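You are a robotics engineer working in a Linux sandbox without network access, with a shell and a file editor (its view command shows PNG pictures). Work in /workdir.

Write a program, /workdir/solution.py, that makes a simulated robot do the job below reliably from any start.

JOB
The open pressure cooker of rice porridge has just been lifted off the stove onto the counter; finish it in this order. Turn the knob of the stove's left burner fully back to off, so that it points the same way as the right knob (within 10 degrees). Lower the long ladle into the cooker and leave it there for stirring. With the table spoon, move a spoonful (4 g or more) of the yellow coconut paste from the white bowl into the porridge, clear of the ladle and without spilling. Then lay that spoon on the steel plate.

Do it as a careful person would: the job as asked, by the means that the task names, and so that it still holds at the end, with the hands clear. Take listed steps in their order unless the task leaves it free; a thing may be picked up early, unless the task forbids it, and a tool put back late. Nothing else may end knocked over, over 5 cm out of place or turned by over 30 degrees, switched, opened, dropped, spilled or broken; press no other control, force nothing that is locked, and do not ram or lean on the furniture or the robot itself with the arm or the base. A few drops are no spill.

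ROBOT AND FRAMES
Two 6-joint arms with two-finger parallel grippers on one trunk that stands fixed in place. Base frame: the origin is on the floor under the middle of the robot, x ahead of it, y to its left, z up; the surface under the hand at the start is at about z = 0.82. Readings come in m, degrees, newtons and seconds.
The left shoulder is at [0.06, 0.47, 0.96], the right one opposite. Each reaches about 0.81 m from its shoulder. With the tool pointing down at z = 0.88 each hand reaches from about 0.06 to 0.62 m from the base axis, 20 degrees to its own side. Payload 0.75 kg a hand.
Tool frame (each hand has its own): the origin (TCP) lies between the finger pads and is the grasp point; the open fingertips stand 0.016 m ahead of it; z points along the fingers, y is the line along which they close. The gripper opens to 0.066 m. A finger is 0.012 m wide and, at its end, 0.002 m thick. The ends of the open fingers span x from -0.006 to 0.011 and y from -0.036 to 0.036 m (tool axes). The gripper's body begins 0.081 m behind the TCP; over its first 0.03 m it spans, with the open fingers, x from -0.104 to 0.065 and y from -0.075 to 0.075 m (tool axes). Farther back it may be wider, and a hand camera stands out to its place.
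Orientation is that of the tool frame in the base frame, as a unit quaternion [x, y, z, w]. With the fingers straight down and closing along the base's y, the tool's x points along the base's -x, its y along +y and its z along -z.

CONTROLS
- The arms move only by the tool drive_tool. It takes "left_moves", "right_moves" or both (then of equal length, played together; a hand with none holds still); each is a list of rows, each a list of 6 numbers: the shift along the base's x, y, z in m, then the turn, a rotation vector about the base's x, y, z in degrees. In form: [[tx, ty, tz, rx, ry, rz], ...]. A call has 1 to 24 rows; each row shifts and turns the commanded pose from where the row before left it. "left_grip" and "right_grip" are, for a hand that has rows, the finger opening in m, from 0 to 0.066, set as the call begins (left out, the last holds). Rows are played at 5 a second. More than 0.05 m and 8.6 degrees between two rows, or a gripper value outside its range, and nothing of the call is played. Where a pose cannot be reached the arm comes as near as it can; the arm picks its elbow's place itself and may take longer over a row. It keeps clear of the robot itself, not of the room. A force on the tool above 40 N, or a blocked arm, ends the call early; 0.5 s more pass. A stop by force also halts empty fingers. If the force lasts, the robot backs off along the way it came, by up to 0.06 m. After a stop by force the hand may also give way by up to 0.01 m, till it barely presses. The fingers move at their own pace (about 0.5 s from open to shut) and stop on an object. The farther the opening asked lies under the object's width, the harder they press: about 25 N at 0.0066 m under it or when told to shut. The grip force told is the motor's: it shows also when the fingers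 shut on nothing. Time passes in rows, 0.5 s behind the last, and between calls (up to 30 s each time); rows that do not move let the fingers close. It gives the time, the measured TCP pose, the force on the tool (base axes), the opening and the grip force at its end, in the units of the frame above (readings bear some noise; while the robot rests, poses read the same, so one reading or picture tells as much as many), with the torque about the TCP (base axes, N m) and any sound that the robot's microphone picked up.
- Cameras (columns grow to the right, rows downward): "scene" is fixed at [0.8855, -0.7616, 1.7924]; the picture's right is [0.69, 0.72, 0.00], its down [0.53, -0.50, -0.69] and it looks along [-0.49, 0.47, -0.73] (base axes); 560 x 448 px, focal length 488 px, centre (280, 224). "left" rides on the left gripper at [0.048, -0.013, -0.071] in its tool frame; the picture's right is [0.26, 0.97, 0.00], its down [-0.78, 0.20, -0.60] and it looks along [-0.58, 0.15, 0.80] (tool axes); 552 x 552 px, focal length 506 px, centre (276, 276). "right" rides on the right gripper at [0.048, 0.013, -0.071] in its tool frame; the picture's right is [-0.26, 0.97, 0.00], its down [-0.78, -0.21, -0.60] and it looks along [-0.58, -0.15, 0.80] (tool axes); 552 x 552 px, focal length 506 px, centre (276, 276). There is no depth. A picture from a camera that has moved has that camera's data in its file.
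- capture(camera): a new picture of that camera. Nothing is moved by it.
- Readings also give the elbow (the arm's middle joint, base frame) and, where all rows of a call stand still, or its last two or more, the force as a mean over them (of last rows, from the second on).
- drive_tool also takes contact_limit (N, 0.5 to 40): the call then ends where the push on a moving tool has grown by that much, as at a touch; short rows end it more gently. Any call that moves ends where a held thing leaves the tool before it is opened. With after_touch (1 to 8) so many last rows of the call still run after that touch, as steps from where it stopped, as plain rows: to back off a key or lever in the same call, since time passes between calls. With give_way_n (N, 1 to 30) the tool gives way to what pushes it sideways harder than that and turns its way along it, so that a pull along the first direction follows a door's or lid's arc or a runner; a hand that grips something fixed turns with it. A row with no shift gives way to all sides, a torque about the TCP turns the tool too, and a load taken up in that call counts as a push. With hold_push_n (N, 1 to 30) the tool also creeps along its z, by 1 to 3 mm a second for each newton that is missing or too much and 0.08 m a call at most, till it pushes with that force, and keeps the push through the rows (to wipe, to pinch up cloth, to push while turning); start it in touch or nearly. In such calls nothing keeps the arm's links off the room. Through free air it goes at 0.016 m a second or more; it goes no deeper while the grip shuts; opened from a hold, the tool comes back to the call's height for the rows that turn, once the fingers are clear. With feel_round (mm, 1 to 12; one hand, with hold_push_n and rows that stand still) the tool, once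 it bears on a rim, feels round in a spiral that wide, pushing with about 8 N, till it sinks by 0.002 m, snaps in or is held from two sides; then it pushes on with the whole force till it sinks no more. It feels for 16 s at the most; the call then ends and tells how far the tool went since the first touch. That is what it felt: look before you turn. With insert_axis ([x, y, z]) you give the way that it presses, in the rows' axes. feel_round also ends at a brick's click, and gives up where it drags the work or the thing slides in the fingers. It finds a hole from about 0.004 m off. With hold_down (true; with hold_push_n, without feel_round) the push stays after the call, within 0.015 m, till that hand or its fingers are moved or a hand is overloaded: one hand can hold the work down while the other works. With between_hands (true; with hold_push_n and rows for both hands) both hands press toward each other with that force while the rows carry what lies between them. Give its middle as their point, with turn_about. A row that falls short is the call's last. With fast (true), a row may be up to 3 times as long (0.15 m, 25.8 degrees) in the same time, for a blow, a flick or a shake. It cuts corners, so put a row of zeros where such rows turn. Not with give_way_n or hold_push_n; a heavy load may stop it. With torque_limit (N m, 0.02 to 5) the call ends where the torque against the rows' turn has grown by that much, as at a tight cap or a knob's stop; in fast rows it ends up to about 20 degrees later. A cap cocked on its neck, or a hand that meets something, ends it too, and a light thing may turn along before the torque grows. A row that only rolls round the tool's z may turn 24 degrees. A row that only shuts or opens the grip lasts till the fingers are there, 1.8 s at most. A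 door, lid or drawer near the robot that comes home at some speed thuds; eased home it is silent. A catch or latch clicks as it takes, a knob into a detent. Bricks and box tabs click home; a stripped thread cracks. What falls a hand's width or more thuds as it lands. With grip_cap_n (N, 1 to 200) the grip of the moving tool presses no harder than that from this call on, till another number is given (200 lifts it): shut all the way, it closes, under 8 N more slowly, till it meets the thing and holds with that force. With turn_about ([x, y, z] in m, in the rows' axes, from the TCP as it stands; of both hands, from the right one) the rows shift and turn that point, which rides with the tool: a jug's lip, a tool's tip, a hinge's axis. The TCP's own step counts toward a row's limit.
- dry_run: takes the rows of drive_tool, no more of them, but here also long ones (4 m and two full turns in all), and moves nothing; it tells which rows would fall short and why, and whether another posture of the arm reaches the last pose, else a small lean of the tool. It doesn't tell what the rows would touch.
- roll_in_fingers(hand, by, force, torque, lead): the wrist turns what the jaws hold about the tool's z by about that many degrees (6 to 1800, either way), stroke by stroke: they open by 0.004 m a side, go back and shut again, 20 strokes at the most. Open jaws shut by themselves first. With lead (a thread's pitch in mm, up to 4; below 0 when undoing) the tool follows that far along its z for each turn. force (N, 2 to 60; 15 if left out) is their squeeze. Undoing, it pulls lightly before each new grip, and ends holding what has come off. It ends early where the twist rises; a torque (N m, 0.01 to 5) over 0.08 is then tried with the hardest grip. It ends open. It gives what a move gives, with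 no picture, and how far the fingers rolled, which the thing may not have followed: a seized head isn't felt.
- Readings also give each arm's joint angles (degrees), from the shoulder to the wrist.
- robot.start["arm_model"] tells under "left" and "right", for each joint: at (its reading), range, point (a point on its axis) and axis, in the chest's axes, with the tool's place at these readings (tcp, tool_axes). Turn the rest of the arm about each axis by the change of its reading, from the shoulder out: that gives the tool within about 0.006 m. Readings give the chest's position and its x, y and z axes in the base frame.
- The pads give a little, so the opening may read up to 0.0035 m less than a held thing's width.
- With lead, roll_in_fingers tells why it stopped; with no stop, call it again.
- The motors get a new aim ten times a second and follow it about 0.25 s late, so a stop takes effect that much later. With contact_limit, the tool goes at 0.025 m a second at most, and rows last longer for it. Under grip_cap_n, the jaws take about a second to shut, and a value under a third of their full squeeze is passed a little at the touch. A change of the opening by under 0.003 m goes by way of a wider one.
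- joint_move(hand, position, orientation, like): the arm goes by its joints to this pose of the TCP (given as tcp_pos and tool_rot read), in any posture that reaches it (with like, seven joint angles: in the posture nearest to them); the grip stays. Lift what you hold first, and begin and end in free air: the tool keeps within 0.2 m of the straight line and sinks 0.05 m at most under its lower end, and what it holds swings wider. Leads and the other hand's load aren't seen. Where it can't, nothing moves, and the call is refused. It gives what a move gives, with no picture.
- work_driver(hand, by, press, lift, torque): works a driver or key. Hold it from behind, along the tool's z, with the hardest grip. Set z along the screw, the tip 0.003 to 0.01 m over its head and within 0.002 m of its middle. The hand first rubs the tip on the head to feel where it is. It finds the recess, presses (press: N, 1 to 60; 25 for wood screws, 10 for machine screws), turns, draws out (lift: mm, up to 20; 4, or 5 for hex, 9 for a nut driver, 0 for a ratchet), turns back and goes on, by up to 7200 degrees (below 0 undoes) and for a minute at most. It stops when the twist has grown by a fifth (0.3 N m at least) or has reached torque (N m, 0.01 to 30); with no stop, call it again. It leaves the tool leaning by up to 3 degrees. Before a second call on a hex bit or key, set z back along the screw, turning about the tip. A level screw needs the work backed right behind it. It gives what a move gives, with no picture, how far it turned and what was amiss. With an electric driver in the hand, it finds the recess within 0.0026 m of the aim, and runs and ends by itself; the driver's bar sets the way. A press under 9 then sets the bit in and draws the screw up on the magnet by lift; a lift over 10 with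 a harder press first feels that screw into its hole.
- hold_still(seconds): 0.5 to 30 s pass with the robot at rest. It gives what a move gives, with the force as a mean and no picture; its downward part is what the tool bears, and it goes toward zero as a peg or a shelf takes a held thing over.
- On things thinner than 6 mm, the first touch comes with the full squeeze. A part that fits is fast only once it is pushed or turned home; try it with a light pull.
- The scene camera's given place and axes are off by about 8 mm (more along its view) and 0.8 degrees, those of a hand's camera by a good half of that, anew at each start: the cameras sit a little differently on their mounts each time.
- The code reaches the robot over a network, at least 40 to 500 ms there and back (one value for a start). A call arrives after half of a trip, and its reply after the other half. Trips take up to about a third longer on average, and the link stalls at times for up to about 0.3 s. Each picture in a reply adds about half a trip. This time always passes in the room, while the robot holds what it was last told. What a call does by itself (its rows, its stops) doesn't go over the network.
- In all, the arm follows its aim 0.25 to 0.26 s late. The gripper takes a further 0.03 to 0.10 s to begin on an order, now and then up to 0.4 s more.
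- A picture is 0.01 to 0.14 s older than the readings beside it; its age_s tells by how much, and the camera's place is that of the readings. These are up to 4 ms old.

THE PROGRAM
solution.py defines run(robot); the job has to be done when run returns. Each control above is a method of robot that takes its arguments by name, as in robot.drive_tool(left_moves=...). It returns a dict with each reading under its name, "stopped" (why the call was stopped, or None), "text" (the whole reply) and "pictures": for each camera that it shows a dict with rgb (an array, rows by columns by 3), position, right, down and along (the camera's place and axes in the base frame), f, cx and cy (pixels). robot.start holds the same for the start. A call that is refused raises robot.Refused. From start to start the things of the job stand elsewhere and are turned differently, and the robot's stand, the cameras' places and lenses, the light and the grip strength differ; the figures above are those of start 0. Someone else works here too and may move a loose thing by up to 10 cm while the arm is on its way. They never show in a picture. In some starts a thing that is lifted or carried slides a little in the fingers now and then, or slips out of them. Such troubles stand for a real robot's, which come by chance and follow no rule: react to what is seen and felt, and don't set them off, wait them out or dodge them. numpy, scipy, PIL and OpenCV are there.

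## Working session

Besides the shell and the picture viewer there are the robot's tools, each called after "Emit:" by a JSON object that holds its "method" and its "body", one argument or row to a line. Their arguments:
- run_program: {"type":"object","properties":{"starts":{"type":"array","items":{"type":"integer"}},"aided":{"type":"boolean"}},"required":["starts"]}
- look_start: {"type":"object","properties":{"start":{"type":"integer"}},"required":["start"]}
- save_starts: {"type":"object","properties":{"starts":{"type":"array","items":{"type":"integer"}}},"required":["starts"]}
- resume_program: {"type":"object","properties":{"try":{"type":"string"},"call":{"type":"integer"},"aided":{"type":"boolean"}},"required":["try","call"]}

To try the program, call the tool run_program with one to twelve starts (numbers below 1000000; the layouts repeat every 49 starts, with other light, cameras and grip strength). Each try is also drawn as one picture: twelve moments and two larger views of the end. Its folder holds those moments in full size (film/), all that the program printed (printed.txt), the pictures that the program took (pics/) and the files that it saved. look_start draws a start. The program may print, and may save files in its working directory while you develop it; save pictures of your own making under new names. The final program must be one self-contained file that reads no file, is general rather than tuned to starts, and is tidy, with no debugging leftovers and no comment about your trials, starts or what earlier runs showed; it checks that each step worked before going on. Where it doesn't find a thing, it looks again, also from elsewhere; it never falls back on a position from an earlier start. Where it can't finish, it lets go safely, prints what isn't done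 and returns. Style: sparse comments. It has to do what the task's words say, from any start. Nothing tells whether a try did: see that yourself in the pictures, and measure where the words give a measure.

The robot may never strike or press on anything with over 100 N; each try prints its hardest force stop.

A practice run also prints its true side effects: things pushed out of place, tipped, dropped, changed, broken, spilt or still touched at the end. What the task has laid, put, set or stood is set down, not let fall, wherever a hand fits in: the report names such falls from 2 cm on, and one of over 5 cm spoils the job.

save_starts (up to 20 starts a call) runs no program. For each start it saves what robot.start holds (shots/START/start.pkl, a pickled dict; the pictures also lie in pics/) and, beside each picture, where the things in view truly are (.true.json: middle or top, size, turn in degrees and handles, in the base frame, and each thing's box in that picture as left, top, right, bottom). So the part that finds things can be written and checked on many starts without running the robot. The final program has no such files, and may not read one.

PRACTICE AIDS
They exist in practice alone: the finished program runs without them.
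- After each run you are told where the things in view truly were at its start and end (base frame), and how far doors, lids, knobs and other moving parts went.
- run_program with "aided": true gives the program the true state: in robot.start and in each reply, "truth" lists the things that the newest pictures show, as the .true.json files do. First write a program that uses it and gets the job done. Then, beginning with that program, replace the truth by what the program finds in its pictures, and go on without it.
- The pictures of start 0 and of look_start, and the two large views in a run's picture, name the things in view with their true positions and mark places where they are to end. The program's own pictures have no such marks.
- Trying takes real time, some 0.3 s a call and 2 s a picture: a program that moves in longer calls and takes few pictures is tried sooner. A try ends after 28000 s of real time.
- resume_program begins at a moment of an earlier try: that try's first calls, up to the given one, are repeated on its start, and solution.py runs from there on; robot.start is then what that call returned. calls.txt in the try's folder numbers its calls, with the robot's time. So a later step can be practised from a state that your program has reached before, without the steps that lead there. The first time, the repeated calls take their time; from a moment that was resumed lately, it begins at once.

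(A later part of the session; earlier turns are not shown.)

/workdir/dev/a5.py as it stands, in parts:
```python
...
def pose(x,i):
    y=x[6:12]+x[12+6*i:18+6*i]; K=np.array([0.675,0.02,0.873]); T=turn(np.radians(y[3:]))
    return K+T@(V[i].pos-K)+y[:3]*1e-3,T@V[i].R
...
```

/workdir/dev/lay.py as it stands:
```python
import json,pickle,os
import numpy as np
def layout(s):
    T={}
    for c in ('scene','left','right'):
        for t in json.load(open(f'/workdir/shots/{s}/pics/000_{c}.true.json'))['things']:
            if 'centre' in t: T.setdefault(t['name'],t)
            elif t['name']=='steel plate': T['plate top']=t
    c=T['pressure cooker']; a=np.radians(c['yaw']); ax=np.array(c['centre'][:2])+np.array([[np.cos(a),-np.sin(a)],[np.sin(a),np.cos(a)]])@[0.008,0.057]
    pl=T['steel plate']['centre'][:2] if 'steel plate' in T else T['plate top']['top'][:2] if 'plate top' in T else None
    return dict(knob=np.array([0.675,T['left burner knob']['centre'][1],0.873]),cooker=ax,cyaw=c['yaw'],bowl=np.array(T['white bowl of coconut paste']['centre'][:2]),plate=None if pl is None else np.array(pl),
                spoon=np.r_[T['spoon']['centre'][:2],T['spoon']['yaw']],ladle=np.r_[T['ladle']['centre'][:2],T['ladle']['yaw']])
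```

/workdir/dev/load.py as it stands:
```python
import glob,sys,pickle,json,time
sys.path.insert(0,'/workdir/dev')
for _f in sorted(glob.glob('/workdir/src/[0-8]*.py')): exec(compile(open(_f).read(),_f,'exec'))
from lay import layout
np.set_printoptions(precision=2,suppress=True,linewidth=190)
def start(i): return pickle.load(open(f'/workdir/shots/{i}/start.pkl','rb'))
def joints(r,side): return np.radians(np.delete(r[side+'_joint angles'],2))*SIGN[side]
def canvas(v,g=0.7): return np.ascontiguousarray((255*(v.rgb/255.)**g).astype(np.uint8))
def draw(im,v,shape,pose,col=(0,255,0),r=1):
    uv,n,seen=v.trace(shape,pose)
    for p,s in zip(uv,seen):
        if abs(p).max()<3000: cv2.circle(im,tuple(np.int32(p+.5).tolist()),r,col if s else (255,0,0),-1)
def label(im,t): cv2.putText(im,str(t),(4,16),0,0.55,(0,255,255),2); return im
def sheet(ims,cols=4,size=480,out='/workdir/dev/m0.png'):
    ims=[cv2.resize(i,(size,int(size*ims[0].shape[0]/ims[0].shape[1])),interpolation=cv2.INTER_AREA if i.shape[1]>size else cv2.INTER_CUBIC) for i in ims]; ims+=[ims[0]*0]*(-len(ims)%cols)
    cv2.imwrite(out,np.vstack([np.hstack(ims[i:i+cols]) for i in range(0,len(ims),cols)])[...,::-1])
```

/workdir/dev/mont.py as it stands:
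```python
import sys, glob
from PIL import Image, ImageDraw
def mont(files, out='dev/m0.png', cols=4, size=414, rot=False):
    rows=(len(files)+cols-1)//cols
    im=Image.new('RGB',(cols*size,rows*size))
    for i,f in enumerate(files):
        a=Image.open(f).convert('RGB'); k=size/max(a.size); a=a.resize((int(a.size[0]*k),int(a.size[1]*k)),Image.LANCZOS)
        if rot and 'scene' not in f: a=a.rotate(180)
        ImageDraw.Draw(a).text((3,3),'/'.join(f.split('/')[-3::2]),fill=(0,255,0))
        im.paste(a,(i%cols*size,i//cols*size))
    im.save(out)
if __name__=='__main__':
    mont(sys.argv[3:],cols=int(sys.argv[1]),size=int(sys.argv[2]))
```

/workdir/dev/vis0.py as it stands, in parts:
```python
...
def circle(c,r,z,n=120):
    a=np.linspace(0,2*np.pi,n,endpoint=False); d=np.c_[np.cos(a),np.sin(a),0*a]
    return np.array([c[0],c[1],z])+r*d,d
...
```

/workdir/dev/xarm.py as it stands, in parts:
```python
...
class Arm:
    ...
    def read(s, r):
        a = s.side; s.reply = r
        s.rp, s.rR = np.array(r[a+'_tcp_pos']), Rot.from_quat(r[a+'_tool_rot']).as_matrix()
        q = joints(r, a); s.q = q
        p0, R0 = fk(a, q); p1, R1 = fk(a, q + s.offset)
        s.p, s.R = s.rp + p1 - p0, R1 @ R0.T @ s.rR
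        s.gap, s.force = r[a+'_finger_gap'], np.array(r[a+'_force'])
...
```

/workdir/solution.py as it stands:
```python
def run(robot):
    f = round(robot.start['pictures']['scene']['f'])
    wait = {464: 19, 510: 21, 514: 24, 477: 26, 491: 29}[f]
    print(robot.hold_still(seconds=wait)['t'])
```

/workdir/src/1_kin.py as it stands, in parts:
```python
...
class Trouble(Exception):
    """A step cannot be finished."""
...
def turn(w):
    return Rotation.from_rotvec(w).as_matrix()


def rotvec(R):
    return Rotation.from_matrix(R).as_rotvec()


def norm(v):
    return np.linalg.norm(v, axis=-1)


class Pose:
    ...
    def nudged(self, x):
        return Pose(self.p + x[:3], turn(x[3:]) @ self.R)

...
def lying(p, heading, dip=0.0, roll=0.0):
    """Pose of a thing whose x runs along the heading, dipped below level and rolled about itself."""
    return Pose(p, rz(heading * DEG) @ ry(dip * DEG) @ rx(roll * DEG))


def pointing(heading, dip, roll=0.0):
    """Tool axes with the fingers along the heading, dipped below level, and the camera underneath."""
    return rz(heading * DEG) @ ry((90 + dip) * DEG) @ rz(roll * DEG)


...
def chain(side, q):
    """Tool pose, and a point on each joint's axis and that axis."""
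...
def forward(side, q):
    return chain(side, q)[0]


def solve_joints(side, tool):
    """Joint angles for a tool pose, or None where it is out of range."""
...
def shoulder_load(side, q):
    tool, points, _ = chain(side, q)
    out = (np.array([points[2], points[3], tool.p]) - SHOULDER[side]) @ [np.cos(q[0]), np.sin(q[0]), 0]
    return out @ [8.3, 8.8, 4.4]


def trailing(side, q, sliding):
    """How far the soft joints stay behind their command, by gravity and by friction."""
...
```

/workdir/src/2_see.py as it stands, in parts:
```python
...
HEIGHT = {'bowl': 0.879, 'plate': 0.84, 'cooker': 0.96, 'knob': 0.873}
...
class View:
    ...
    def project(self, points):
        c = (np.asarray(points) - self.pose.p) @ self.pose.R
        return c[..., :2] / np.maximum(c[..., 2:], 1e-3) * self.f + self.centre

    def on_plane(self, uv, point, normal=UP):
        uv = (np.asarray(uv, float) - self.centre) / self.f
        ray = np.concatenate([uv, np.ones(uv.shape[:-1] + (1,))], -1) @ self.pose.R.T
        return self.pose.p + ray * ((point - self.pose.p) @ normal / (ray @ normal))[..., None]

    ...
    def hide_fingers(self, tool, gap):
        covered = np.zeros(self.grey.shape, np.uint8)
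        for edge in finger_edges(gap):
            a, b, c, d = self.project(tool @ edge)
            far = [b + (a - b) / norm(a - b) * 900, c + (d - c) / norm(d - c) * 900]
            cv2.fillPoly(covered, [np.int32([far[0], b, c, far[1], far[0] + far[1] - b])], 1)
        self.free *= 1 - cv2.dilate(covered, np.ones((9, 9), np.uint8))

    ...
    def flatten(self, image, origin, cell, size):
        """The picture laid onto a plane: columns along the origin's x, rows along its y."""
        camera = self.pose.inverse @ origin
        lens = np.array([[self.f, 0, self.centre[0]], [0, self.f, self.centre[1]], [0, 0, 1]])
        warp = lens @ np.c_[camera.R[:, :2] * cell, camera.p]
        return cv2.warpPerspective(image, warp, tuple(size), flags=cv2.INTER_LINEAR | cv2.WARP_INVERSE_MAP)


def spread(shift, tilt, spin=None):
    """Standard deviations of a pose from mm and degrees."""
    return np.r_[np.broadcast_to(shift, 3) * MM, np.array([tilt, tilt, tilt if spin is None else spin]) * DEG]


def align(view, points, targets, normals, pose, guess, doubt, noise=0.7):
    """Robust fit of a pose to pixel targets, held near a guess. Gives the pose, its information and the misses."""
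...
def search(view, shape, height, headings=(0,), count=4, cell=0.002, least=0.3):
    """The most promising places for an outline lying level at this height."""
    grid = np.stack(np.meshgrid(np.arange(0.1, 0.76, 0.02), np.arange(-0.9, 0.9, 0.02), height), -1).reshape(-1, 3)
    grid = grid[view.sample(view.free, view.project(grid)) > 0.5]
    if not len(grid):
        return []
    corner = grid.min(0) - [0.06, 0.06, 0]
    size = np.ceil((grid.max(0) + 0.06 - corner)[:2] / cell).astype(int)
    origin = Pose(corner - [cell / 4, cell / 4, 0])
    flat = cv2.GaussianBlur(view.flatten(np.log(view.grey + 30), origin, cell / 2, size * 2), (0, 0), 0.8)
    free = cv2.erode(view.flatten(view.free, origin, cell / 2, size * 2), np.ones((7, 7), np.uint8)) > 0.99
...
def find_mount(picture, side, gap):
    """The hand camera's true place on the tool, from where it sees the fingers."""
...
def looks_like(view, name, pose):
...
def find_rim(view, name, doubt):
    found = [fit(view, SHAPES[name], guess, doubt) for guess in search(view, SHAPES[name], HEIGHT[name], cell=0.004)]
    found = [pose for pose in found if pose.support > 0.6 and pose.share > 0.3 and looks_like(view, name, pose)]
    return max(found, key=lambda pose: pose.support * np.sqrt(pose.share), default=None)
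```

```bash
cd /workdir/src; python3 - <<'E'
s=open('2_see.py').read()
s=s.replace("np.arange(0.1, 0.76, 0.02)","np.arange(0.12, 0.63, 0.02)")
s=s.replace("""    found = [pose for pose in found if pose.support > 0.6 and pose.share > 0.3 and looks_like(view, name, pose)]
""","""    found = [pose for pose in found
             if pose.support > 0.6 and pose.share > 0.3 and pose.p[0] < 0.66 and looks_like(view, name, pose)]
""")
open('2_see.py','w').write(s)
E
cat > 3_knob.py <<'E'
# ---------------------------------------------------------------- the knob's dial

# The dial's frame lies on the stove's front at the knob's axis, with the base's axes.
HIGH_ENDS = np.array([[0, 23.0, 0], [0, 47.4, 0]]) * MM
OFF_LABEL = np.array([0, 0, 23.4]) * MM
FIN_FRONT, MARK_RADIUS = -26 * MM, 9.4 * MM


def blobs(mask, weight):
    """Area, middle and half of the long axis of each patch in a mask."""
    count, labels, stats, _ = cv2.connectedComponentsWithStats(np.uint8(mask))
    for i in np.argsort(-stats[1:, 4])[:25] + 1:
        x, y, w, h, area = stats[i]
        if area >= 8:
            rows, columns = np.nonzero(labels[y:y + h, x:x + w] == i)
            at, mass = np.c_[columns + x, rows + y], np.maximum(weight[rows + y, columns + x], 1e-3)
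            sizes, axes = np.linalg.eigh(np.cov(at.T, aweights=mass, ddof=0))
            yield area, np.average(at, 0, mass), axes[:, 1] * np.sqrt(3 * sizes[1])


def print_at(view, image, dial, middle, size, area, gaps):
    """Middle and half of the long axis, in the dial's frame, of the bright print in a window facing the robot."""
    cell = 0.4 * MM
    window = Pose(middle - np.r_[0, size] / 2, np.array([[0, 0, 1.0], [1, 0, 0], [0, 1, 0]]))
    flat, free = (view.flatten(a, dial @ window, cell, np.int32(np.divide(size, cell))) for a in (image, view.free))
    if free.mean() < 0.8:
        return None
    flat = (flat - np.percentile(flat[free > 0.5], 40)) * free
    peak = np.percentile(flat, 100 - 15 * area / np.prod(size))
    mask = cv2.morphologyEx(np.uint8(flat > 0.45 * peak), cv2.MORPH_CLOSE, np.ones((gaps, gaps), np.uint8))
    found = [b for b in blobs(mask, np.minimum(flat, peak) * (flat > 0.3 * peak)) if 0.4 < b[0] * cell ** 2 / area < 3]
    if peak < 10 or not found:
        return None
    _, at, half = max(found, key=lambda b: flat[int(b[1][1]), int(b[1][0])] if gaps == 1 else b[0])
    return window @ np.r_[at * cell, 0], np.r_[0, half * cell]


def read_dial(view, orange, guess, doubt):
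    """Fit the dial to its HIGH and OFF prints and the knob's mark; the pose carries the knob's angle from OFF."""
    white, dial, angle = view.rgb.min(2), guess, None
    for attempt in range(5):
        high = print_at(view, orange, dial, HIGH_ENDS.mean(0), (0.042, 0.02), 150e-6, 9)
        off = print_at(view, white, dial, OFF_LABEL - [0, 0, 0.002], (0.03, 0.014), 60e-6, 7)
        mark = print_at(view, white, dial, np.array([FIN_FRONT, 0.004, 0.004]), (0.034, 0.034), 33e-6, 1)
        if high is None:
            return None
        half = high[1] * np.sign(high[1][1])
        pairs = list(zip(HIGH_ENDS, (high[0] - half, high[0] + half)))
        if off and attempt:
            pairs.append((OFF_LABEL, off[0]))
        if mark and attempt > 1:
            half = mark[1] * np.sign(mark[1] @ [0, 1, 1]) / norm(mark[1])
            angle = np.arctan2(half[1], half[2]) / DEG
            pairs.append((half * MARK_RADIUS + [FIN_FRONT, 0, 0], mark[0]))
        points, seen = (np.repeat(part, 2, 0) for part in zip(*pairs))
        noise = 0.5 + 0.25 * MM * view.f / norm(dial.p - view.pose.p)
        dial, information, miss = align(view, points, view.project(dial @ seen), np.tile(np.eye(2), (len(pairs), 1)),
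                                        dial, guess, doubt, noise)
    dial.information, dial.angle = information, angle
    dial.support = (np.abs(miss) < 3 * noise).sum() / 8
    return dial


def find_dial(view, doubt, near=None):
    """The dial of the leftmost knob in the picture, or the one near a place."""
    r, g, b = np.moveaxis(cv2.GaussianBlur(view.rgb, (0, 0), 0.8), -1, 0)
    orange = cv2.morphologyEx(np.minimum(r - b, 2 * (g - b)), cv2.MORPH_TOPHAT, np.ones((25, 25), np.uint8))
    distance = 0.5 if near is None else norm(near - view.pose.p)
    gaps = np.ones((int(0.003 * view.f / distance) + 1,) * 2, np.uint8)
    mask = cv2.morphologyEx(np.uint8((orange > 10 + 0.1 * r) & (view.free > 0)), cv2.MORPH_CLOSE, gaps)
    found = []
    for _, at, half in blobs(mask, orange):
        plane = (UP * HEIGHT['knob'], UP) if near is None else (near, np.array([1.0, 0, 0]))
        a, b = view.on_plane([at - half, at + half], *plane)
        guess = Pose((a + b) / 2 - HIGH_ENDS.mean(0))
        if 0.014 < abs(a - b)[1] < 0.036 and 0.5 < guess.p[0] < 0.8 and abs(guess.p[2] - HEIGHT['knob']) < 0.03:
            found.append(read_dial(view, orange, guess, doubt))
    found = [dial for dial in found if dial and dial.support > 0.7 and (near is None or norm(dial.p - near) < 0.07)]
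    return max(found, key=lambda dial: dial.p[1], default=None)


E
cd ../dev; cat > t3.py <<'E'
exec(open('/workdir/dev/load.py').read())
ims=[]
def show(v,d,L,tag,keep):
    print(tag,None if d is None else ((d.p-L['knob'])*1e3,rotvec(d.R)/DEG,d.angle and round(d.angle,1),d.support))
    if keep or d is None:
        im=canvas(v); K=Pose(L['knob']) if d is None else d
        if d is not None:
            a=(d.angle or 90)*DEG
            for p in v.project(d@np.vstack([HIGH_ENDS,OFF_LABEL,[FIN_FRONT,MARK_RADIUS*np.sin(a),MARK_RADIUS*np.cos(a)]])): cv2.circle(im,tuple(np.int32(p+.5).tolist()),1,(255,0,0),-1)
        c=np.int32(v.project(K@[0,0.012,0])); h=int(0.06*v.f/norm(K.p-v.pose.p))
        if (c>0).all() and (c<552).all(): ims.append(label(cv2.resize(np.pad(im,((h,h),(h,h),(0,0)))[c[1]:c[1]+2*h,c[0]:c[0]+2*h],(320,320),interpolation=cv2.INTER_CUBIC),tag))
for i in range(40):
    st=start(i); L=layout(i); side='left'
    m=find_mount(st['pictures'][side],side,st[side+'_finger_gap']); tool=forward(side,joints(st,side))
    v=View(st['pictures'][side],tool@m); v.hide_fingers(tool,st[side+'_finger_gap']); t=time.time()
    d=find_dial(v,spread([25,25,8],2)); show(v,d,L,f'{i} {time.time()-t:.2f}',i<5)
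    if i==5:
        for e in pickle.load(open('../runs/009_start5/log.pkl','rb'))+pickle.load(open('../runs/010_start5/log.pkl','rb'))[-1:]:
            q,_,_,gap=e['arms']['left']; tool=forward('left',q); v=View(e['r']['pictures']['left'],tool@m); v.hide_fingers(tool,gap)
            show(v,find_dial(v,spread([25,25,12],3),L['knob']+[0.015,0.01,0]),L,'near',1)
sheet(ims[:24],6,320)
E
python3 t3.py | sed 's/array//g;s/np.float64//g'
```

```text
0 0.01 None
1 0.03 None
2 0.03 (([ -0.8 , -27.29,   1.7 ]), ([-0.07, -0.09, -0.42]), (90.0), (1.0))
3 0.07 (([19.52, -1.64,  3.29]), ([ 0.75, -0.73, -1.  ]), (87.8), (1.0))
4 0.13 (([-19.03, -25.59,   2.7 ]), ([-0.19,  0.43, -0.17]), (87.1), (0.875))
5 0.04 (([-11.29, -29.53,   3.91]), ([ 0.58, -0.11, -0.71]), (87.0), (0.875))
near (([ 1.94, -2.46,  1.12]), ([ 2.  , -1.61, -3.89]), (89.6), (0.875))
near (([-1.35, -1.31,  2.46]), ([ 1.35, -0.83, -5.35]), (90.9), (0.75))
near None
near None
near (([-1.32, -0.98,  2.72]), ([ 1.19, -2.13, -3.05]), (4.8), (0.75))
6 0.07 (([-24.06,  15.57,   0.16]), ([-1.48,  1.38,  0.63]), (88.4), (0.875))
7 0.07 (([ -4.9 , -10.19,   1.22]), ([-0.63,  0.39,  0.17]), (89.3), (1.0))
8 0.03 (([2.55, 0.86, 3.18]), ([ 0.52, -0.45, -0.93]), (87.9), (1.0))
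9 0.07 (([22.24, 27.37,  4.26]), ([ 0.01, -0.49, -0.25]), (89.1), (0.875))
10 0.10 (([-10.54,  12.1 ,  -1.26]), ([-2.04,  1.2 ,  1.23]), (90.5), (1.0))
11 0.15 (([57.04, 19.  ,  8.28]), ([-0.16,  0.26,  1.59]), (89.2), (0.875))
12 0.06 (([ 11.57, -30.84,   4.21]), ([ 1.13, -0.7 , -1.03]), (88.2), (1.0))
13 0.05 (([-17.21,   7.68,   0.56]), ([-1.04,  0.89,  0.21]), (87.7), (1.0))
14 0.05 None
15 0.03 (([40.05,  7.31,  6.59]), ([ 0.39, -0.47,  0.04]), (91.1), (0.875))
16 0.08 (([-19.86, -16.25,   1.59]), ([-0.6 ,  0.78,  0.04]), (88.4), (0.875))
17 0.08 (([31.41, 21.4 ,  4.46]), ([ 0.56, -0.64, -0.61]), (88.6), (0.875))
18 0.07 (([5.4 , 5.14, 2.95]), ([ 0.49, -0.43, -0.92]), (89.0), (1.0))
19 0.05 (([18.3 , 20.66,  3.13]), ([ 0.31, -0.46, -0.66]), (88.6), (1.0))
20 0.03 (([-24.7 , -12.69,   1.63]), ([-0.65,  0.83,  0.06]), (86.3), (0.875))
21 0.06 None
22 0.07 (([-12.32, -21.82,   1.25]), ([-0.63,  0.8 , -0.03]), (88.5), (0.875))
23 0.07 (([ 46.56, -13.76,   4.22]), ([ 0.21, -0.15, -0.03]), (89.0), (0.875))
24 0.11 (([-1.78, -1.78,  2.69]), ([ 0.1 , -0.15, -0.55]), (88.2), (1.0))
25 0.03 (([-33.6 , -18.86,   0.78]), ([-1.53,  1.56,  0.81]), (87.8), (0.875))
26 0.09 (([ 13.88, -27.71,   0.39]), ([-1.08,  0.01,  0.94]), (89.6), (1.0))
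27 0.05 (([ 5.29, 47.56,  3.14]), ([-1.18,  0.28,  0.98]), (90.1), (0.875))
28 0.00 None
29 0.00 None
30 0.03 (([ -7.74, -27.25,   4.28]), ([ 0.79, -0.55, -0.78]), (87.5), (0.875))
31 0.06 (([ 40.27, -14.52,   3.31]), ([ 0.8 , -0.37, -0.8 ]), (89.5), (0.875))
32 0.08 (([-0.55, 14.29,  3.47]), ([ 0.5 , -0.33, -0.74]), (87.7), (1.0))
33 0.03 (([17.85,  0.26,  2.88]), ([ 0.99, -0.73, -1.16]), (87.0), (1.0))
34 0.14 (([28.11, 13.44,  6.82]), ([ 0.6 , -0.33,  0.18]), (89.5), (1.0))
35 0.11 (([20.82,  5.26,  2.24]), ([-0.46, -0.25,  0.47]), (91.1), (1.0))
36 0.10 (([-8.12, 16.6 ,  4.42]), ([ 0.96, -0.31, -0.9 ]), (87.7), (0.875))
37 0.10 (([22.34, 14.97,  2.48]), ([ 1.8 , -0.58, -1.62]), (84.8), (1.0))
38 0.03 (([-2.73, 14.36,  0.04]), ([-1.28,  0.58,  0.28]), (91.5), (0.875))
39 0.02 None
```

View /workdir/dev/m0.png

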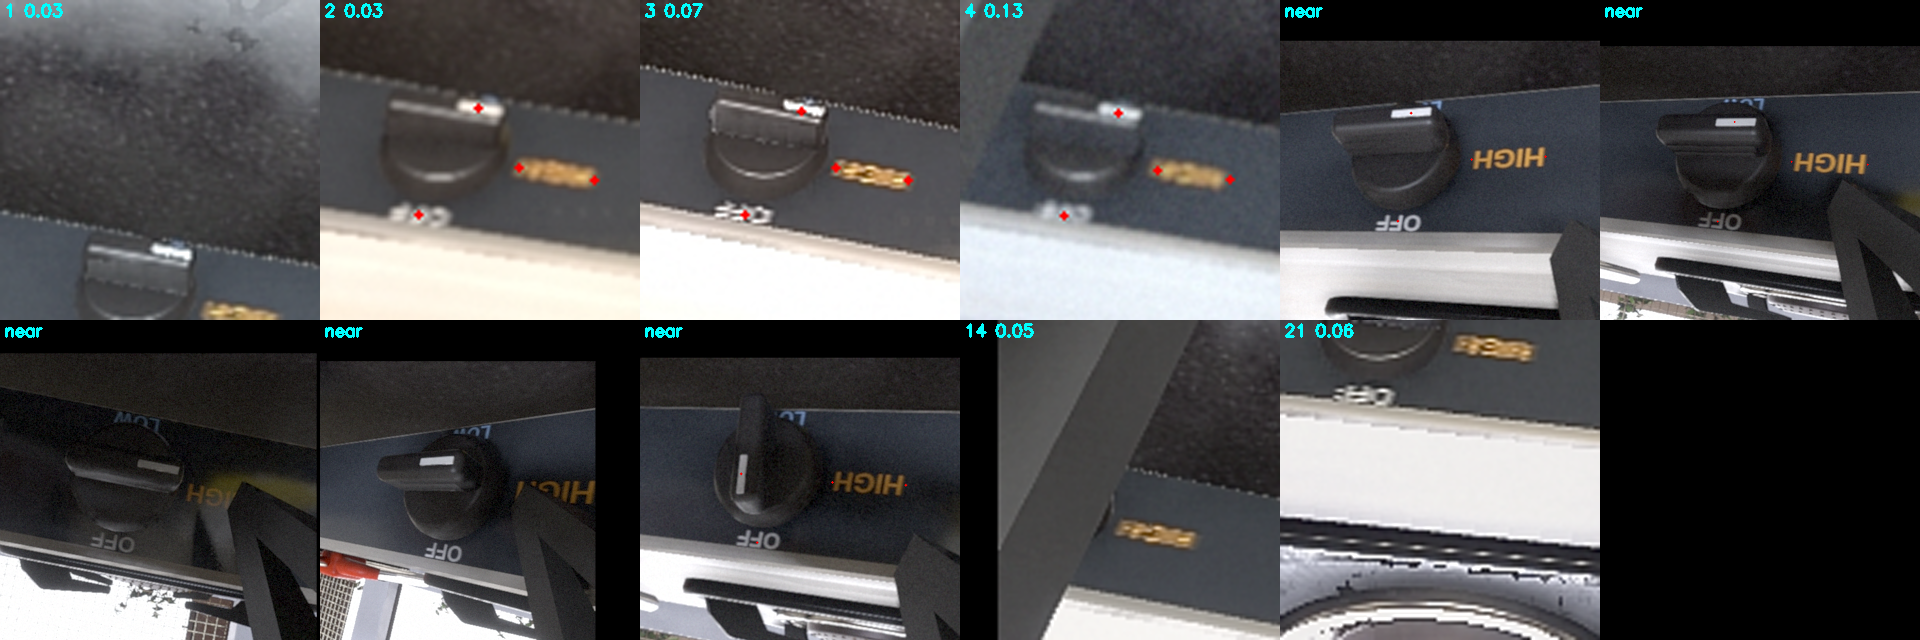

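```bash
cd /workdir/src; sed -i 's/np.minimum(r - b, 2 \* (g - b))/np.min([r - b, 2 * (g - b), 3 * (r - g)], 0)/' 3_knob.py
cat > 5_arm.py <<'E'
# ---------------------------------------------------------------- clearance

def hand_points(side, gap):
    """Points on the gripper, in the tool frame, each with a radius."""
    grid = itertools.product
    rail = [(x, y, z, 0) for x, y, z in grid((-33, 30), range(-76, 77, 19), (-78, -100))]
    camera = [(65, MOUNT[side].p[1] / MM + y, z, 0) for y, z in grid((-12, 12), (-70, -93))]
    housing = [(x, y, z, 0) for x, y, z in grid((-115, -75), (-25, 25), (-95, -135))]
    fingers = [(x, y * (gap / MM / 2 + 28), -50, 0) for x, y in grid((-30, 28), (-1, 1))]
    wrist = [(0, 0, z, 32) for z in range(-120, -201, -20)]
    return np.array(rail + camera + housing + fingers + wrist) * MM


def beyond(sideways, above):
    return np.where((sideways > 0) & (above > 0), np.hypot(sideways, above), np.maximum(sideways, above))


def room_left(points, places):
    """Distance of each point from the counter and from the things at these places."""
    xy, z = points[:, :2], points[:, 2]
    gaps = [z - COUNTER]
    for name, place in places.items():
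        if name == 'knob':
            gaps += [beyond(place[0] - xy[:, 0], z - 0.905), beyond(place[0] + 0.03 - xy[:, 0], z - 0.94)]
        elif name == 'cooker':
            gaps.append(beyond(norm(xy - place[:2]) - 0.108, z - 0.962))
            along = np.clip(place[1] - xy[:, 1], -0.105, 0.225)
            width = 0.022 + 0.2 * np.abs(along)
            gaps.append(beyond(norm(xy - place[:2] + along[:, None] * [0, 1]) - width, z - 0.965))
        elif name in RIM_RADIUS:
            gaps.append(beyond(norm(xy - place[:2]) - RIM_RADIUS[name], z - HEIGHT[name]))
    return np.min(gaps, 0)


# ---------------------------------------------------------------- one arm with its camera

LANDMARKS = list(HEIGHT)


class Arm:
    """Poses here are true ones: the readings are put right by a Kalman filter fed with sightings of landmarks."""

    def __init__(self, robot, side):
        self.robot, self.side = robot, side
        # Joint offsets, shoulder flex per N m, camera turn about the fingertips, then x and y of each landmark.
        self.state = np.zeros(10 + 2 * len(LANDMARKS))
        self.doubt = np.diag(np.r_[np.array([0.6, 0.7, 0.7, 1.6, 1.6, 3.5, 0.08, 0.35, 0.35, 0.35]) * DEG,
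                                   np.ones(2 * len(LANDMARKS))] ** 2)
        self.sliding, self.relaxed = np.zeros(6), False
        self.places, self.obstacles, self.load = {}, np.zeros((0, 4)), np.zeros((0, 4))
        self.other = None
        self.read(robot.start)
        self.mount = find_mount(robot.start['pictures'][side], side, self.gap)

    def read(self, reply):
        self.reading = np.delete(reply[self.side + '_joint angles'], 2) * DEG * SIGN[self.side]
        self.gap = reply[self.side + '_finger_gap']

    def error(self, q):
        return self.state[:6] + np.eye(6)[1] * self.state[6] * (shoulder_load(self.side, q) - 5)

    @property
    def joints(self):
        return self.reading + self.error(self.reading)

    @property
    def tool(self):
        return forward(self.side, self.joints)

    # ---- seeing

    def aim_view(self, view):
        view.pose = self.tool @ Pose(TIP, turn(self.state[7:10])) @ Pose(-TIP) @ self.mount
        return view

    def look(self, picture=None):
        view = self.aim_view(View(picture or self.robot.capture(camera=self.side)['pictures'][self.side]))
        view.hide_fingers(self.tool, self.gap)
        return view

    def effect(self, point):
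        """How the pose of a thing seen at this point follows the filter's state."""
        tool, points, axes = chain(self.side, self.joints)
        points = np.vstack([points, points[1], [tool @ TIP] * 3])
        axes = np.vstack([axes, axes[1] * (shoulder_load(self.side, self.reading) - 5), tool.R.T])
        return np.pad(np.hstack([np.cross(axes, point - points), axes]).T, ((0, 0), (0, 2 * len(LANDMARKS))))

    def sighting_doubt(self, point):
        H = self.effect(point)
        return H @ self.doubt @ H.T + np.diag(spread([25, 25, 4], 0.7) ** 2)

    def learn(self, name, pose):
        k = slice(10 + 2 * LANDMARKS.index(name), 12 + 2 * LANDMARKS.index(name))
        H = self.effect(pose.p)
        play = H[:, :6] * np.array([0.1, 0.15, 0.15, 0.3, 0.3, 0.3]) * DEG
        noise = (np.linalg.inv(pose.information + np.diag(spread(300, 60) ** -2)) + play @ play.T
                 + np.diag(spread(1.2, 0.3) ** 2))
        H[:2, k] = -np.eye(2)
        for moved in (False, True):
            if moved or name not in self.places:
                self.state[k], self.doubt[k], self.doubt[:, k] = pose.p[:2], 0, 0
                self.doubt[k, k] = np.eye(2) * 0.1 ** 2
            miss = pose.to(Pose(np.r_[self.state[k], HEIGHT[name]]))
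            weight = np.linalg.inv(H @ self.doubt @ H.T + noise)
            if miss @ weight @ miss < 22:
                gain = self.doubt @ H.T @ weight
                self.state += gain @ miss
                self.doubt -= gain @ H @ self.doubt
                break
        for i, other in enumerate(LANDMARKS):
            if other == name or other in self.places and self.doubt[10 + 2 * i, 10 + 2 * i] < 0.5:
                self.places[other] = np.r_[self.state[10 + 2 * i:12 + 2 * i], HEIGHT[other]]

    def survey(self, view, *names):
        """Find landmarks in a fresh view and learn from them; gives those found, as they lie before the hand."""
        found = {}
        for name in names:
            doubt = self.sighting_doubt(self.places.get(name, view.pose @ [0, 0, 0.4]))
            if name == 'knob':
                pose = find_dial(view, doubt, self.places.get(name))
            else:
                pose = find_rim(view, name, doubt)
            if pose:
                found[name] = pose, view.pose.inverse @ pose
                self.learn(name, pose)
                self.aim_view(view)
        for pose, seen in found.values():
            pose.p, pose.R = view.pose @ seen.p, view.pose.R @ seen.R
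        return {name: pose for name, (pose, _) in found.items()}

    # ---- planning

    def body(self, q, gap):
        tool, points, _ = chain(self.side, q)
        hand = np.vstack([hand_points(self.side, gap), self.load])
        fore = np.c_[np.linspace(points[2], points[3], 7), np.full(7, 0.035)]
        return np.vstack([np.c_[tool @ hand[:, :3], hand[:, 3]], fore])

    def clearance(self, q, gap=OPEN):
        """Least distance of the arm and its load from the room and the other arm, fingertips aside."""
        if q is None:
            return -1.0
        body = self.body(q, gap)
        apart = norm(body[:, None, :3] - self.obstacles[:, :3]) - self.obstacles[:, 3]
        return (np.minimum(room_left(body[:, :3], self.places), apart.min(1, initial=1)) - body[:, 3]).min()

    def mind(self, other, extra=np.zeros((0, 4))):
        """Take the other arm, where it stands now, and further spheres as obstacles."""
        self.obstacles = np.vstack([other.body(other.joints, OPEN)[::2] + [0, 0, 0, 0.025], extra,
                                    np.r_[other.tool.p, 0.05]])

    def solve(self, tool):
        return solve_joints(self.side, tool)

    def lines(self, waypoints, step=0.04, begin=None):
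        """Joint angles along straight lines through the waypoints, or None."""
        path, here = [], begin or self.tool
        for there in waypoints:
            x = here.to(there)
            count = int(max(norm(x[:3]) / step, norm(x[3:]) / min(7 * DEG, step * 6))) + 1
            path += [self.solve(here.nudged(x * (i + 1) / count)) for i in range(count)]
            here = there
        if any(q is None for q in path) or np.abs(np.diff(path, axis=0)).max(initial=0) > 0.7:
            return None
        return path

    def sweep(self, a, b):
        """Joint angles evenly between two postures, a row apart."""
        poses = [forward(self.side, q) for q in np.linspace(a, b, 9)]
        steps = np.array([one.to(two) for one, two in zip(poses, poses[1:])])
        count = int(8 * max(norm(steps[:, :3]).max() / 0.043, norm(steps[:, 3:]).max() / (7.8 * DEG))) + 1
        return list(np.linspace(a, b, count + 1)[1:])

    def route(self, goal):
        """A path to the goal that keeps as clear as its ends do, by way of higher poses if need be."""
        ends = [self.joints, self.solve(goal)]
        if ends[1] is None:
            return None
        needed = [min(0.025, self.clearance(q) - 0.003) for q in ends]
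        for rise, fall in sorted(itertools.product((0, 0.05, 0.1, 0.17, 0.25), repeat=2), key=sum):
            vias = [self.raised(self.tool, rise), self.raised(goal, fall)]
            if any(q is None for q in vias):
                continue
            legs = [self.sweep(ends[0], vias[0]) if rise else [], self.sweep(vias[0] if rise else ends[0], vias[1]),
                    self.sweep(vias[1], ends[1]) if fall else []]
            path = legs[0] + legs[1] + legs[2]
            if all(self.clearance(q) > min(needed[0] + 0.006 * i, needed[1] + 0.006 * (len(path) - 1 - i), 0.025)
                   and forward(self.side, q).p[2] > min(self.tool.p[2], goal.p[2], 0.95) - 0.01
                   for i, q in enumerate(path)):
                return path
        return None

    def raised(self, tool, rise):
        inward = (SHOULDER[self.side] - tool.p) * [1, 1, 0]
        postures = (self.solve(tool + UP * rise + inward / norm(inward) * rise * k) for k in (0, 0.3, 0.7))
        return next((q for q in postures if q is not None), self.joints if not rise else None)

    # ---- moving

    def play(self, path, grip=None, rest=0, **options):
        """Drive through joint angles, leading the command by what the joints trail. Gives the reason for a stop."""
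        q = self.reading
        command = forward(self.side, q + (0 if self.relaxed else trailing(self.side, q, self.sliding)))
        rows = []
        for true in path:
            wanted = true - self.error(true)
            self.sliding = np.clip(self.sliding + (wanted - q) / (0.15 * DEG), -1, 1)
            q, before = wanted, command
            command = forward(self.side, q + trailing(self.side, q, self.sliding))
            row = before.to(command) / [1, 1, 1, DEG, DEG, DEG]
            parts = int(max(norm(row[:3]) / 0.0495, norm(row[3:]) / 8.5)) + 1
            rows += [(row / parts).tolist()] * parts
        self.relaxed &= not rows
        rows += [[0.0] * 6] * rest
        if grip is not None:
            options[self.side + '_grip'] = grip
        for i in range(0, len(rows), 24):
            self.reply = self.robot.drive_tool(**{self.side + '_moves': rows[i:i + 24]}, **options)
            self.read(self.reply)
            if self.reply['stopped']:
                self.sliding, self.relaxed = np.zeros(6), True
                return self.reply['stopped']
        return None

    def move(self, *waypoints, step=0.04, **options):
        path = self.lines(waypoints, step)
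        if path is None:
            raise Trouble(f'the {self.side} arm cannot follow a path')
        return self.play(path, **options)

    def settle(self, goal, within=0.002):
        for _ in range(3):
            if norm(self.tool @ TIP - goal @ TIP) > within:
                self.move(goal)

    def travel(self, goal, **options):
        for _ in range(3):
            path = self.route(goal)
            if path is None:
                break
            self.play(path, **options)
            if norm(self.tool.p - goal.p) < 0.025 and norm(self.tool.to(goal)[3:]) < 6 * DEG:
                return
        raise Trouble(f'the {self.side} arm finds no clear way')

    def watch(self, spot, distance, dip, heading=None):
        """Take a view of a spot from about this distance and direction."""
        toward = spot - SHOULDER[self.side]
        heading = np.arctan2(toward[1], toward[0]) / DEG if heading is None else heading
        changes = itertools.product((0, 15, -15, 35, -35), (0, -10, 10, -20, -30), (0, 0.06, 0.12, 0.2))
        for swing, tip, back in sorted(changes, key=lambda c: abs(c[0]) / 20 + abs(c[1]) / 10 + c[2] / 0.06):
            sight = lying((0, 0, 0), heading + swing, dip + tip).R[:, 0]
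            R = pointing(heading + swing, dip + tip + 36)
            R = turn(np.cross(R @ self.mount.R[:, 2], sight)) @ R
            goal = Pose(spot - sight * (distance + back) - R @ self.mount.p, R)
            q = self.solve(goal)
            if self.clearance(q) > 0.035 and q[2] > 45 * DEG and self.route(goal):
                self.travel(goal, grip=None if len(self.load) else OPEN)
                return self.look()
        raise Trouble(f'the {self.side} arm finds no place to look from')


E
cat > 6_job.py <<'E'
# ---------------------------------------------------------------- the job

class Job:
    def __init__(self, robot):
        self.robot = robot
        self.left, self.right = Arm(robot, 'left'), Arm(robot, 'right')
        pictures = robot.start['pictures']
        self.left.survey(self.left.look(pictures['left']), 'bowl', 'plate', 'knob')
        self.right.survey(self.right.look(pictures['right']), 'cooker')
        scene = View(pictures['scene'])
        for name in ('bowl', 'cooker'):
            known = self.left.places.get(name, self.right.places.get(name))
            pose = Pose(known) if known is not None else find_rim(scene, name, spread([30, 30, 12], 2))
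            for arm in (self.left, self.right) if pose else ():
                arm.places.setdefault(name, np.r_[pose.p[:2], HEIGHT[name]])

    # ---- the knob

    def knob_approach(self, dial):
        """Tool axes that keep the hand off the bowl and the stove, and the elbow bent, at the lowest stroke."""
        arm = self.left

        def merit(angles):
            R = pointing(*angles)
            q = arm.solve(Pose(dial + [-0.018, -0.012, -0.003] - R @ TIP, R))
            if q is None:
                return -np.inf
            clear, bend = arm.clearance(q, 0) / MM, (q[2] - UPPER_SKEW) / DEG
            return min(clear - 7, 0.9 * (bend - 29), 12) - 0.03 * abs(angles[2]) - 0.05 * abs(angles[0] + 32)

        return pointing(*max(itertools.product(range(-44, -15, 4), range(17, 39, 3), (-15, 0)), key=merit))

    def turn_knob_off(self):
        arm = self.left
        arm.mind(self.right)
        bowl = arm.places.get('bowl', np.array([0.5, 0.1, 0.88]))
        first = (arm.places.get('knob', bowl + [0.2, -0.08, 0]) * 3 + bowl * 2) / 5
        for side in (0, -0.12, 0.15, -0.25, 0.3):
            if 'knob' in arm.survey(arm.watch(first + [0, side, 0], 0.34, 38, -25), 'bowl', 'knob'):
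                break
            arm.places.pop('knob', None)
        else:
            raise Trouble('the knob is not to be seen')
        dial = arm.places['knob']
        R = self.knob_approach(dial)

        def at(x, y, z):
            return Pose(dial + np.array([x, y, z]) * MM - R @ TIP, R)

        arm.travel(at(-58, 18, 22))
        for attempt in range(8):
            seen = arm.survey(arm.look(), 'knob').get('knob')
            if seen is None or seen.angle is None:
                arm.move(at(-70 - 8 * attempt, 18 + 10 * (-1) ** attempt, 30), grip=OPEN)
                continue
            if abs(seen.angle) < 4:
                arm.move(at(-100, 40, 70))
                return
            dial = seen.p
            side = [at(-36, 22, 9), at(-18, 23, 9)]
            if seen.angle > 50:
                arm.move(at(-36, -8, 18), at(-19, -12, 15), grip=0)
                self.stroke([at(-18, -12, 8), at(-18, -12, -4), at(-22, -11, 2), at(-36, -4, 6)] + side)
            else:
                arm.move(at(-45, 22, 12), *side, grip=0)
            self.stroke([at(-18, 14, 11), at(-18, 2 - attempt, 12), at(-19, 13, 12), at(-36, 20, 14)])
            arm.move(at(-58, 18, 22), grip=OPEN)
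        raise Trouble('the knob does not come to OFF')

    def stroke(self, waypoints):
        self.left.move(*waypoints, step=0.014, grip=0)


E
cd ../dev; cat > dbg.py <<'E'

# ======== development wrapper
import pickle, time
np.set_printoptions(precision=1, suppress=True, linewidth=200)
LOG = []; TRUE = {}; NOW = [0.0]
class Spy:
    def __init__(s, robot): s._r = robot; s.start = robot.start; s.Refused = robot.Refused; s.note('start', {}, robot.start)
    def note(s, name, k, r):
        LOG.append((name, k, {a: b for a, b in r.items() if a != 'text'}))
        NOW[0] = r.get('t', NOW[0])
        for t in r.get('truth', []):
            if 'centre' in t: TRUE[t['name']] = t
        extra = [l[:150] for l in r['text'].split('\n') if l and not l.startswith(('left', 'right', 't:', 'chest', 'stops so', 'picture', 'scene'))]
        if extra and name not in ('start', 'capture'): print(f'   !! t={NOW[0]} call {len(LOG)-1}', extra)
    def __getattr__(s, name):
        f = getattr(s._r, name)
        def call(**k):
            r = f(**k); s.note(name, k, r); return r
        return call
def true_place(name):
    key = {'bowl': 'white bowl of coconut paste', 'plate': 'steel plate', 'cooker': 'pressure cooker', 'knob': 'left burner knob'}.get(name, name)
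    if key not in TRUE: return np.full(3, np.nan)
    t = TRUE[key]; c = np.array(t['centre'])
    if name == 'cooker': c = c + rz(t['yaw'] * DEG) @ [0.008, 0.057, 0]
    if name == 'knob': c[0] += 0.009
    if name in HEIGHT: c[2] = HEIGHT[name]
    return c
VERBOSE = set()
_survey = Arm.survey
def survey(self, view, *names):
    f = _survey(self, view, *names)
    if 'see' in VERBOSE:
        print(f' see {self.side[0]} t={NOW[0]} #{len(LOG)-1}', ' '.join(f"{n}:{(p.p-true_place(n))*1e3}s{p.support:.2f}" + (f" ang {p.angle and round(p.angle,1)}/{TRUE.get('left burner knob',{}).get('now')}" if n == 'knob' else '') for n, p in f.items()), 'missing', [n for n in names if n not in f], self.state[:7] / DEG)
    return f
Arm.survey = survey
_play = Arm.play
def play(self, path, *a, **k):
    r = _play(self, path, *a, **k)
    if len(path): LOG[-1][2]['wanted'] = (self.side, path[-1] - self.error(path[-1]), self.sliding.copy())
    if 'move' in VERBOSE and len(path):
        print(f" go {self.side[0]} t={NOW[0]} #{len(LOG)-1} n={len(path)} err {(self.tool @ TIP - forward(self.side, path[-1]) @ TIP)*1e3} F {norm(self.reply[self.side+'_force']):.0f} q3 {self.reading[2]/DEG:.0f}", f"knob {TRUE.get('left burner knob',{}).get('now')}" if 'knob' in VERBOSE else '')
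    return r
Arm.play = play
def wrap(body):
    def run(robot):
        try: body(Spy(robot))
        finally: pickle.dump(LOG, open('log.pkl', 'wb'))
    return run
E
cat > x1.py <<'E'
VERBOSE |= {'see', 'move', 'knob'}
def body(robot):
    t = time.process_time(); job = Job(robot); print('init', round(time.process_time() - t, 2))
    job.turn_knob_off()
    robot.hold_still(seconds=10)
run = wrap(body)
E
cat > mk.sh <<'E'
#!/bin/sh
cd /workdir; cat src/[0-8]*.py dev/dbg.py dev/$1.py > solution.py; python3 -m py_compile solution.py
E
chmod +x mk.sh; ./mk.sh x1
```

```text
(no output)
```

Emit:
{"method": "run_program", "body": {
  "starts": [5],
  "aided": true
}}

```text
start 5: the program crashed; ended at 19 s after 16 calls; force stops 0; side effects: none; picture: runs/015_start5/film.png
truly, at the start (base frame, m): left burner knob middle [0.666, 0.02, 0.873], turned to 90.0 degrees (shut 0.0, open 180.0); ladle middle [0.298, -0.397, 0.825], turned -89.0 degrees; pressure cooker middle [0.432, -0.177, 0.89], turned 0.0 degrees; spoon middle [0.269, 0.115, 0.829], turned -86.0 degrees; white bowl of coconut paste middle [0.47, 0.13, 0.85], turned -90.0 degrees; steel plate top [0.357, 0.365, 0.821], turned 96.0 degrees; steel plate middle [0.357, 0.365, 0.83], turned 96.0 degrees
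truly, at the end (base frame, m): left burner knob middle [0.666, 0.02, 0.873], turned to 90.3 degrees (shut 0.0, open 180.0); ladle middle [0.298, -0.397, 0.825], turned -89.0 degrees; pressure cooker middle [0.432, -0.177, 0.89], turned 0.0 degrees; spoon middle [0.269, 0.115, 0.829], turned -86.0 degrees; white bowl of coconut paste middle [0.466, 0.131, 0.85], turned -92.0 degrees; lighter button middle [0.716, -0.132, 0.916], slid to -0.0 (shut 0.0, open 0.014); left pan support middle [0.844, 0.05, 0.919], turned -90.0 degrees; left burner head middle [0.844, 0.05, 0.914], turned -90.0 degrees; gas lighter middle [0.805, -0.139, 0.915], turned -94.0 degrees; gas stove middle [0.824, -0.147, 0.867], turned -90.0 degrees; pressure weight middle [0.735, 0.265, 0.837], turned -90.0 degrees; right burner knob middle [0.666, -0.291, 0.873], turned to 0.0 degrees (shut 0.0, open 180.0); right pan support middle [0.843, -0.321, 0.919], turned -90.0 degrees; right burner head middle [0.843, -0.321, 0.914], turned -90.0 degrees
truly, parts that move: left burner knob turns from 0 (shut) to 180 (open) degrees: 90 at the start, 87.6 to 90.3 on the way, 90.3 at the end; lighter button slides from 0 (shut) to 14 (open) mm: -0 at the start, -0 to -0 on the way, -0 at the end; right burner knob turns from 0 (shut) to 180 (open) degrees: 0 at the start, 0 to 0 on the way, 0 at the end
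 see l t=0.0 #0 bowl:[ -4.4 -11.3  -1. ]s0.86 plate:[ 8.2 -9.6  1.1]s1.00 knob:[-12.5 -19.5   1.2]s0.88 ang 87.0/90.0 missing [] [ 0.   0.   0.1 -0.1  0.4 -1.1  0. ]
 see r t=0.0 #0 cooker:[-5.2 -0.8 -0.4]s0.97 missing [] [-0.  -0.6 -0.3  2.   1.1  0.1 -0. ]
init 0.73
 go l t=2.3 #1 n=5 err [ 2.9 -1.  -1.6] F 22 q3 82 knob 90.0
 see l t=2.3 #2 bowl:[-4.2 -0.8 -0.8]s1.00 missing ['knob'] [-0.1  0.   0.1 -0.1  0.5 -2.8 -0. ]
 go l t=3.8 #3 n=3 err [-0.9  1.3 -0.6] F 30 q3 53 knob 90.0
 see l t=3.8 #4  missing ['bowl', 'knob'] [-0.1  0.   0.1 -0.1  0.5 -2.8 -0. ]
 go l t=6.0 #5 n=7 err [-0.9 -2.9  0.4] F 16 q3 104 knob 90.0
 see l t=6.0 #6 bowl:[-5.5 -1.6 -0.8]s1.00 knob:[-8.6 -3.4  0.4]s1.00 ang 88.9/90.0 missing [] [-0.1  0.   0.  -0.1  0.5 -3.1  0. ]
 go l t=10.4 #7 n=18 err [-1.2  2.7 -0.6] F 20 q3 79 knob 90.0
 see l t=10.4 #8  missing ['knob'] [-0.1  0.   0.  -0.1  0.5 -3.1  0. ]
 go l t=11.3 #9 n=1 err [ 1.7 -3.5 -2.1] F 21 q3 82 knob 90.0
 see l t=11.3 #10 knob:[-3.4  0.1 -0.7]s0.88 ang 89.7/90.0 missing [] [-0.1  0.   0.   0.   0.3 -3.7 -0. ]
 go l t=12.7 #11 n=3 err [-1.7  4.   1.9] F 17 q3 60 knob 90.0
 go l t=15.1 #12 n=9 err [-2.7 -0.9 -1.6] F 18 q3 68 knob 87.6
 go l t=16.7 #13 n=5 err [ 3.7 -1.4 -1.8] F 23 q3 71 knob 90.3
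 go l t=17.6 #14 n=1 err [0.7 0.6 2.9] F 22 q3 78 knob 90.3
 see l t=17.6 #15 knob:[-0.6 -0.   0.2]s0.75 ang 89.3/90.3 missing [] [-0.1 -0.   0.1  0.   0.2 -3.9 -0. ]
 go l t=19.0 #16 n=2 err [-0.5  3.3 -1.3] F 17 q3 58 knob 90.3
Traceback (most recent call last):
  File "solution.py", line 832, in run
    try: body(Spy(robot))
         ~~~~^^^^^^^^^^^^
  File "solution.py", line 838, in body
    job.turn_knob_off()
    ~~~~~~~~~~~~~~~~~^^
  File "solution.py", line 776, in turn_knob_off
    self.stroke([at(-18, -12, 8), at(-18, -12, -4), at(-22, -11, 2), at(-36, -4, 6)] + side)
    ~~~~~~~~~~~^^^^^^^^^^^^^^^^^^^^^^^^^^^^^^^^^^^^^^^^^^^^^^^^^^^^^^^^^^^^^^^^^^^^^^^^^^^^^
  File "solution.py", line 784, in stroke
    self.left.move(*waypoints, step=0.014, grip=0)
    ~~~~~~~~~~~~~~^^^^^^^^^^^^^^^^^^^^^^^^^^^^^^^^
  File "solution.py", line 679, in move
    raise Trouble(f'the {self.side} arm cannot follow a path')
<run_path>.Trouble: the left arm cannot follow a path
```

```bash
cd /workdir; python3 dev/mont.py 4 480 runs/015_start5/pics/0{02,04,06,08,10,15}_left.png $(ls runs/015_start5/film/* | sed -n '9p;10p'); ls runs/015_start5/film; python3 - <<'E'
exec(open('/workdir/dev/load.py').read())
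L=pickle.load(open('runs/015_start5/log.pkl','rb'))
for n,k,r in L:
    if 'left_tcp_pos' in r:
        q=joints(r,'left'); T=forward('left',q); z=T.R[:,2]; print(n,r['t'],q/DEG,(T@TIP-[0.675,0.02,0.873])*1e3,round(np.arctan2(z[1],z[0])/DEG),round(-np.arcsin(z[2])/DEG),r['left_force'])
E
```

```text
00_0s.png
01_0s.png
02_6s.png
03_6s.png
04_6s.png
05_11s.png
06_11s.png
07_17s.png
08_17s.png
09_17s.png
10_19s.png
11_19s.png
start 0.0 [-60.   16.9  50.4  -0.  113.5 -59.9] [-409.01   88.03  256.78] 120 89 [0.2, 0.2, 1.3]
drive_tool 2.3 [-44.6  12.3  82.3  -1.1  68.  -12.3] [-274.32  107.73  136.65] -48 73 [15.5, -15.4, 5.1]
drive_tool 3.8 [-54.1  31.3  52.8   1.5  77.5 -19.9] [-276.75   -9.59  137.65] -49 72 [-15.4, 23.3, -9.5]
drive_tool 6.0 [-26.   -5.  103.9  -7.5  64.5  10.4] [-276.66  257.11  138.62] -48 72 [13.3, -7.3, 4.9]
drive_tool 10.4 [ -40.6   42.7   79.1  137.3   11.1 -138.4] [-67.4   17.72  20.63] -32 23 [-15.6, 10.5, 7.6]
drive_tool 11.3 [ -40.9   40.4   82.   138.    11.5 -138.9] [-76.44  21.55  27.08] -33 24 [17.0, -8.8, -8.0]
drive_tool 12.7 [-39.7  52.9  60.4  94.8   7.  -93.5] [-23.31  -7.07  16.35] -32 23 [-10.0, 7.0, 11.5]
drive_tool 15.1 [ -37.3   49.9   68.   131.7    6.8 -131. ] [-23.39  23.36   6.32] -32 23 [-15.3, 5.8, 8.6]
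drive_tool 16.7 [ -38.2   48.    70.6  132.2    7.4 -131.4] [-34.96  19.82  11.09] -32 23 [18.0, -7.1, -11.6]
drive_tool 17.6 [ -40.    43.2   77.9  138.1   10.9 -138. ] [-59.96  19.88  23.77] -32 23 [16.9, -10.9, -8.1]
drive_tool 19.0 [-39.5  54.   58.4  84.4   6.8 -83.2] [-19.22  -8.09  14.13] -32 23 [-10.2, 7.8, 11.2]Traceback (most recent call last):
  File "/workdir/dev/mont.py", line 13, in <module>
    mont(sys.argv[3:],cols=int(sys.argv[1]),size=int(sys.argv[2]))
    ~~~~^^^^^^^^^^^^^^^^^^^^^^^^^^^^^^^^^^^^^^^^^^^^^^^^^^^^^^^^^^
  File "/workdir/dev/mont.py", line 7, in mont
    a=Image.open(f).convert('RGB'); k=size/max(a.size); a=a.resize((int(a.size[0]*k),int(a.size[1]*k)),Image.LANCZOS)
      ~~~~~~~~~~^^^
    fp = builtins.open(filename, "rb")
FileNotFoundError: [Errno 2] No such file or directory: 'runs/015_start5/pics/006_left.png'
```

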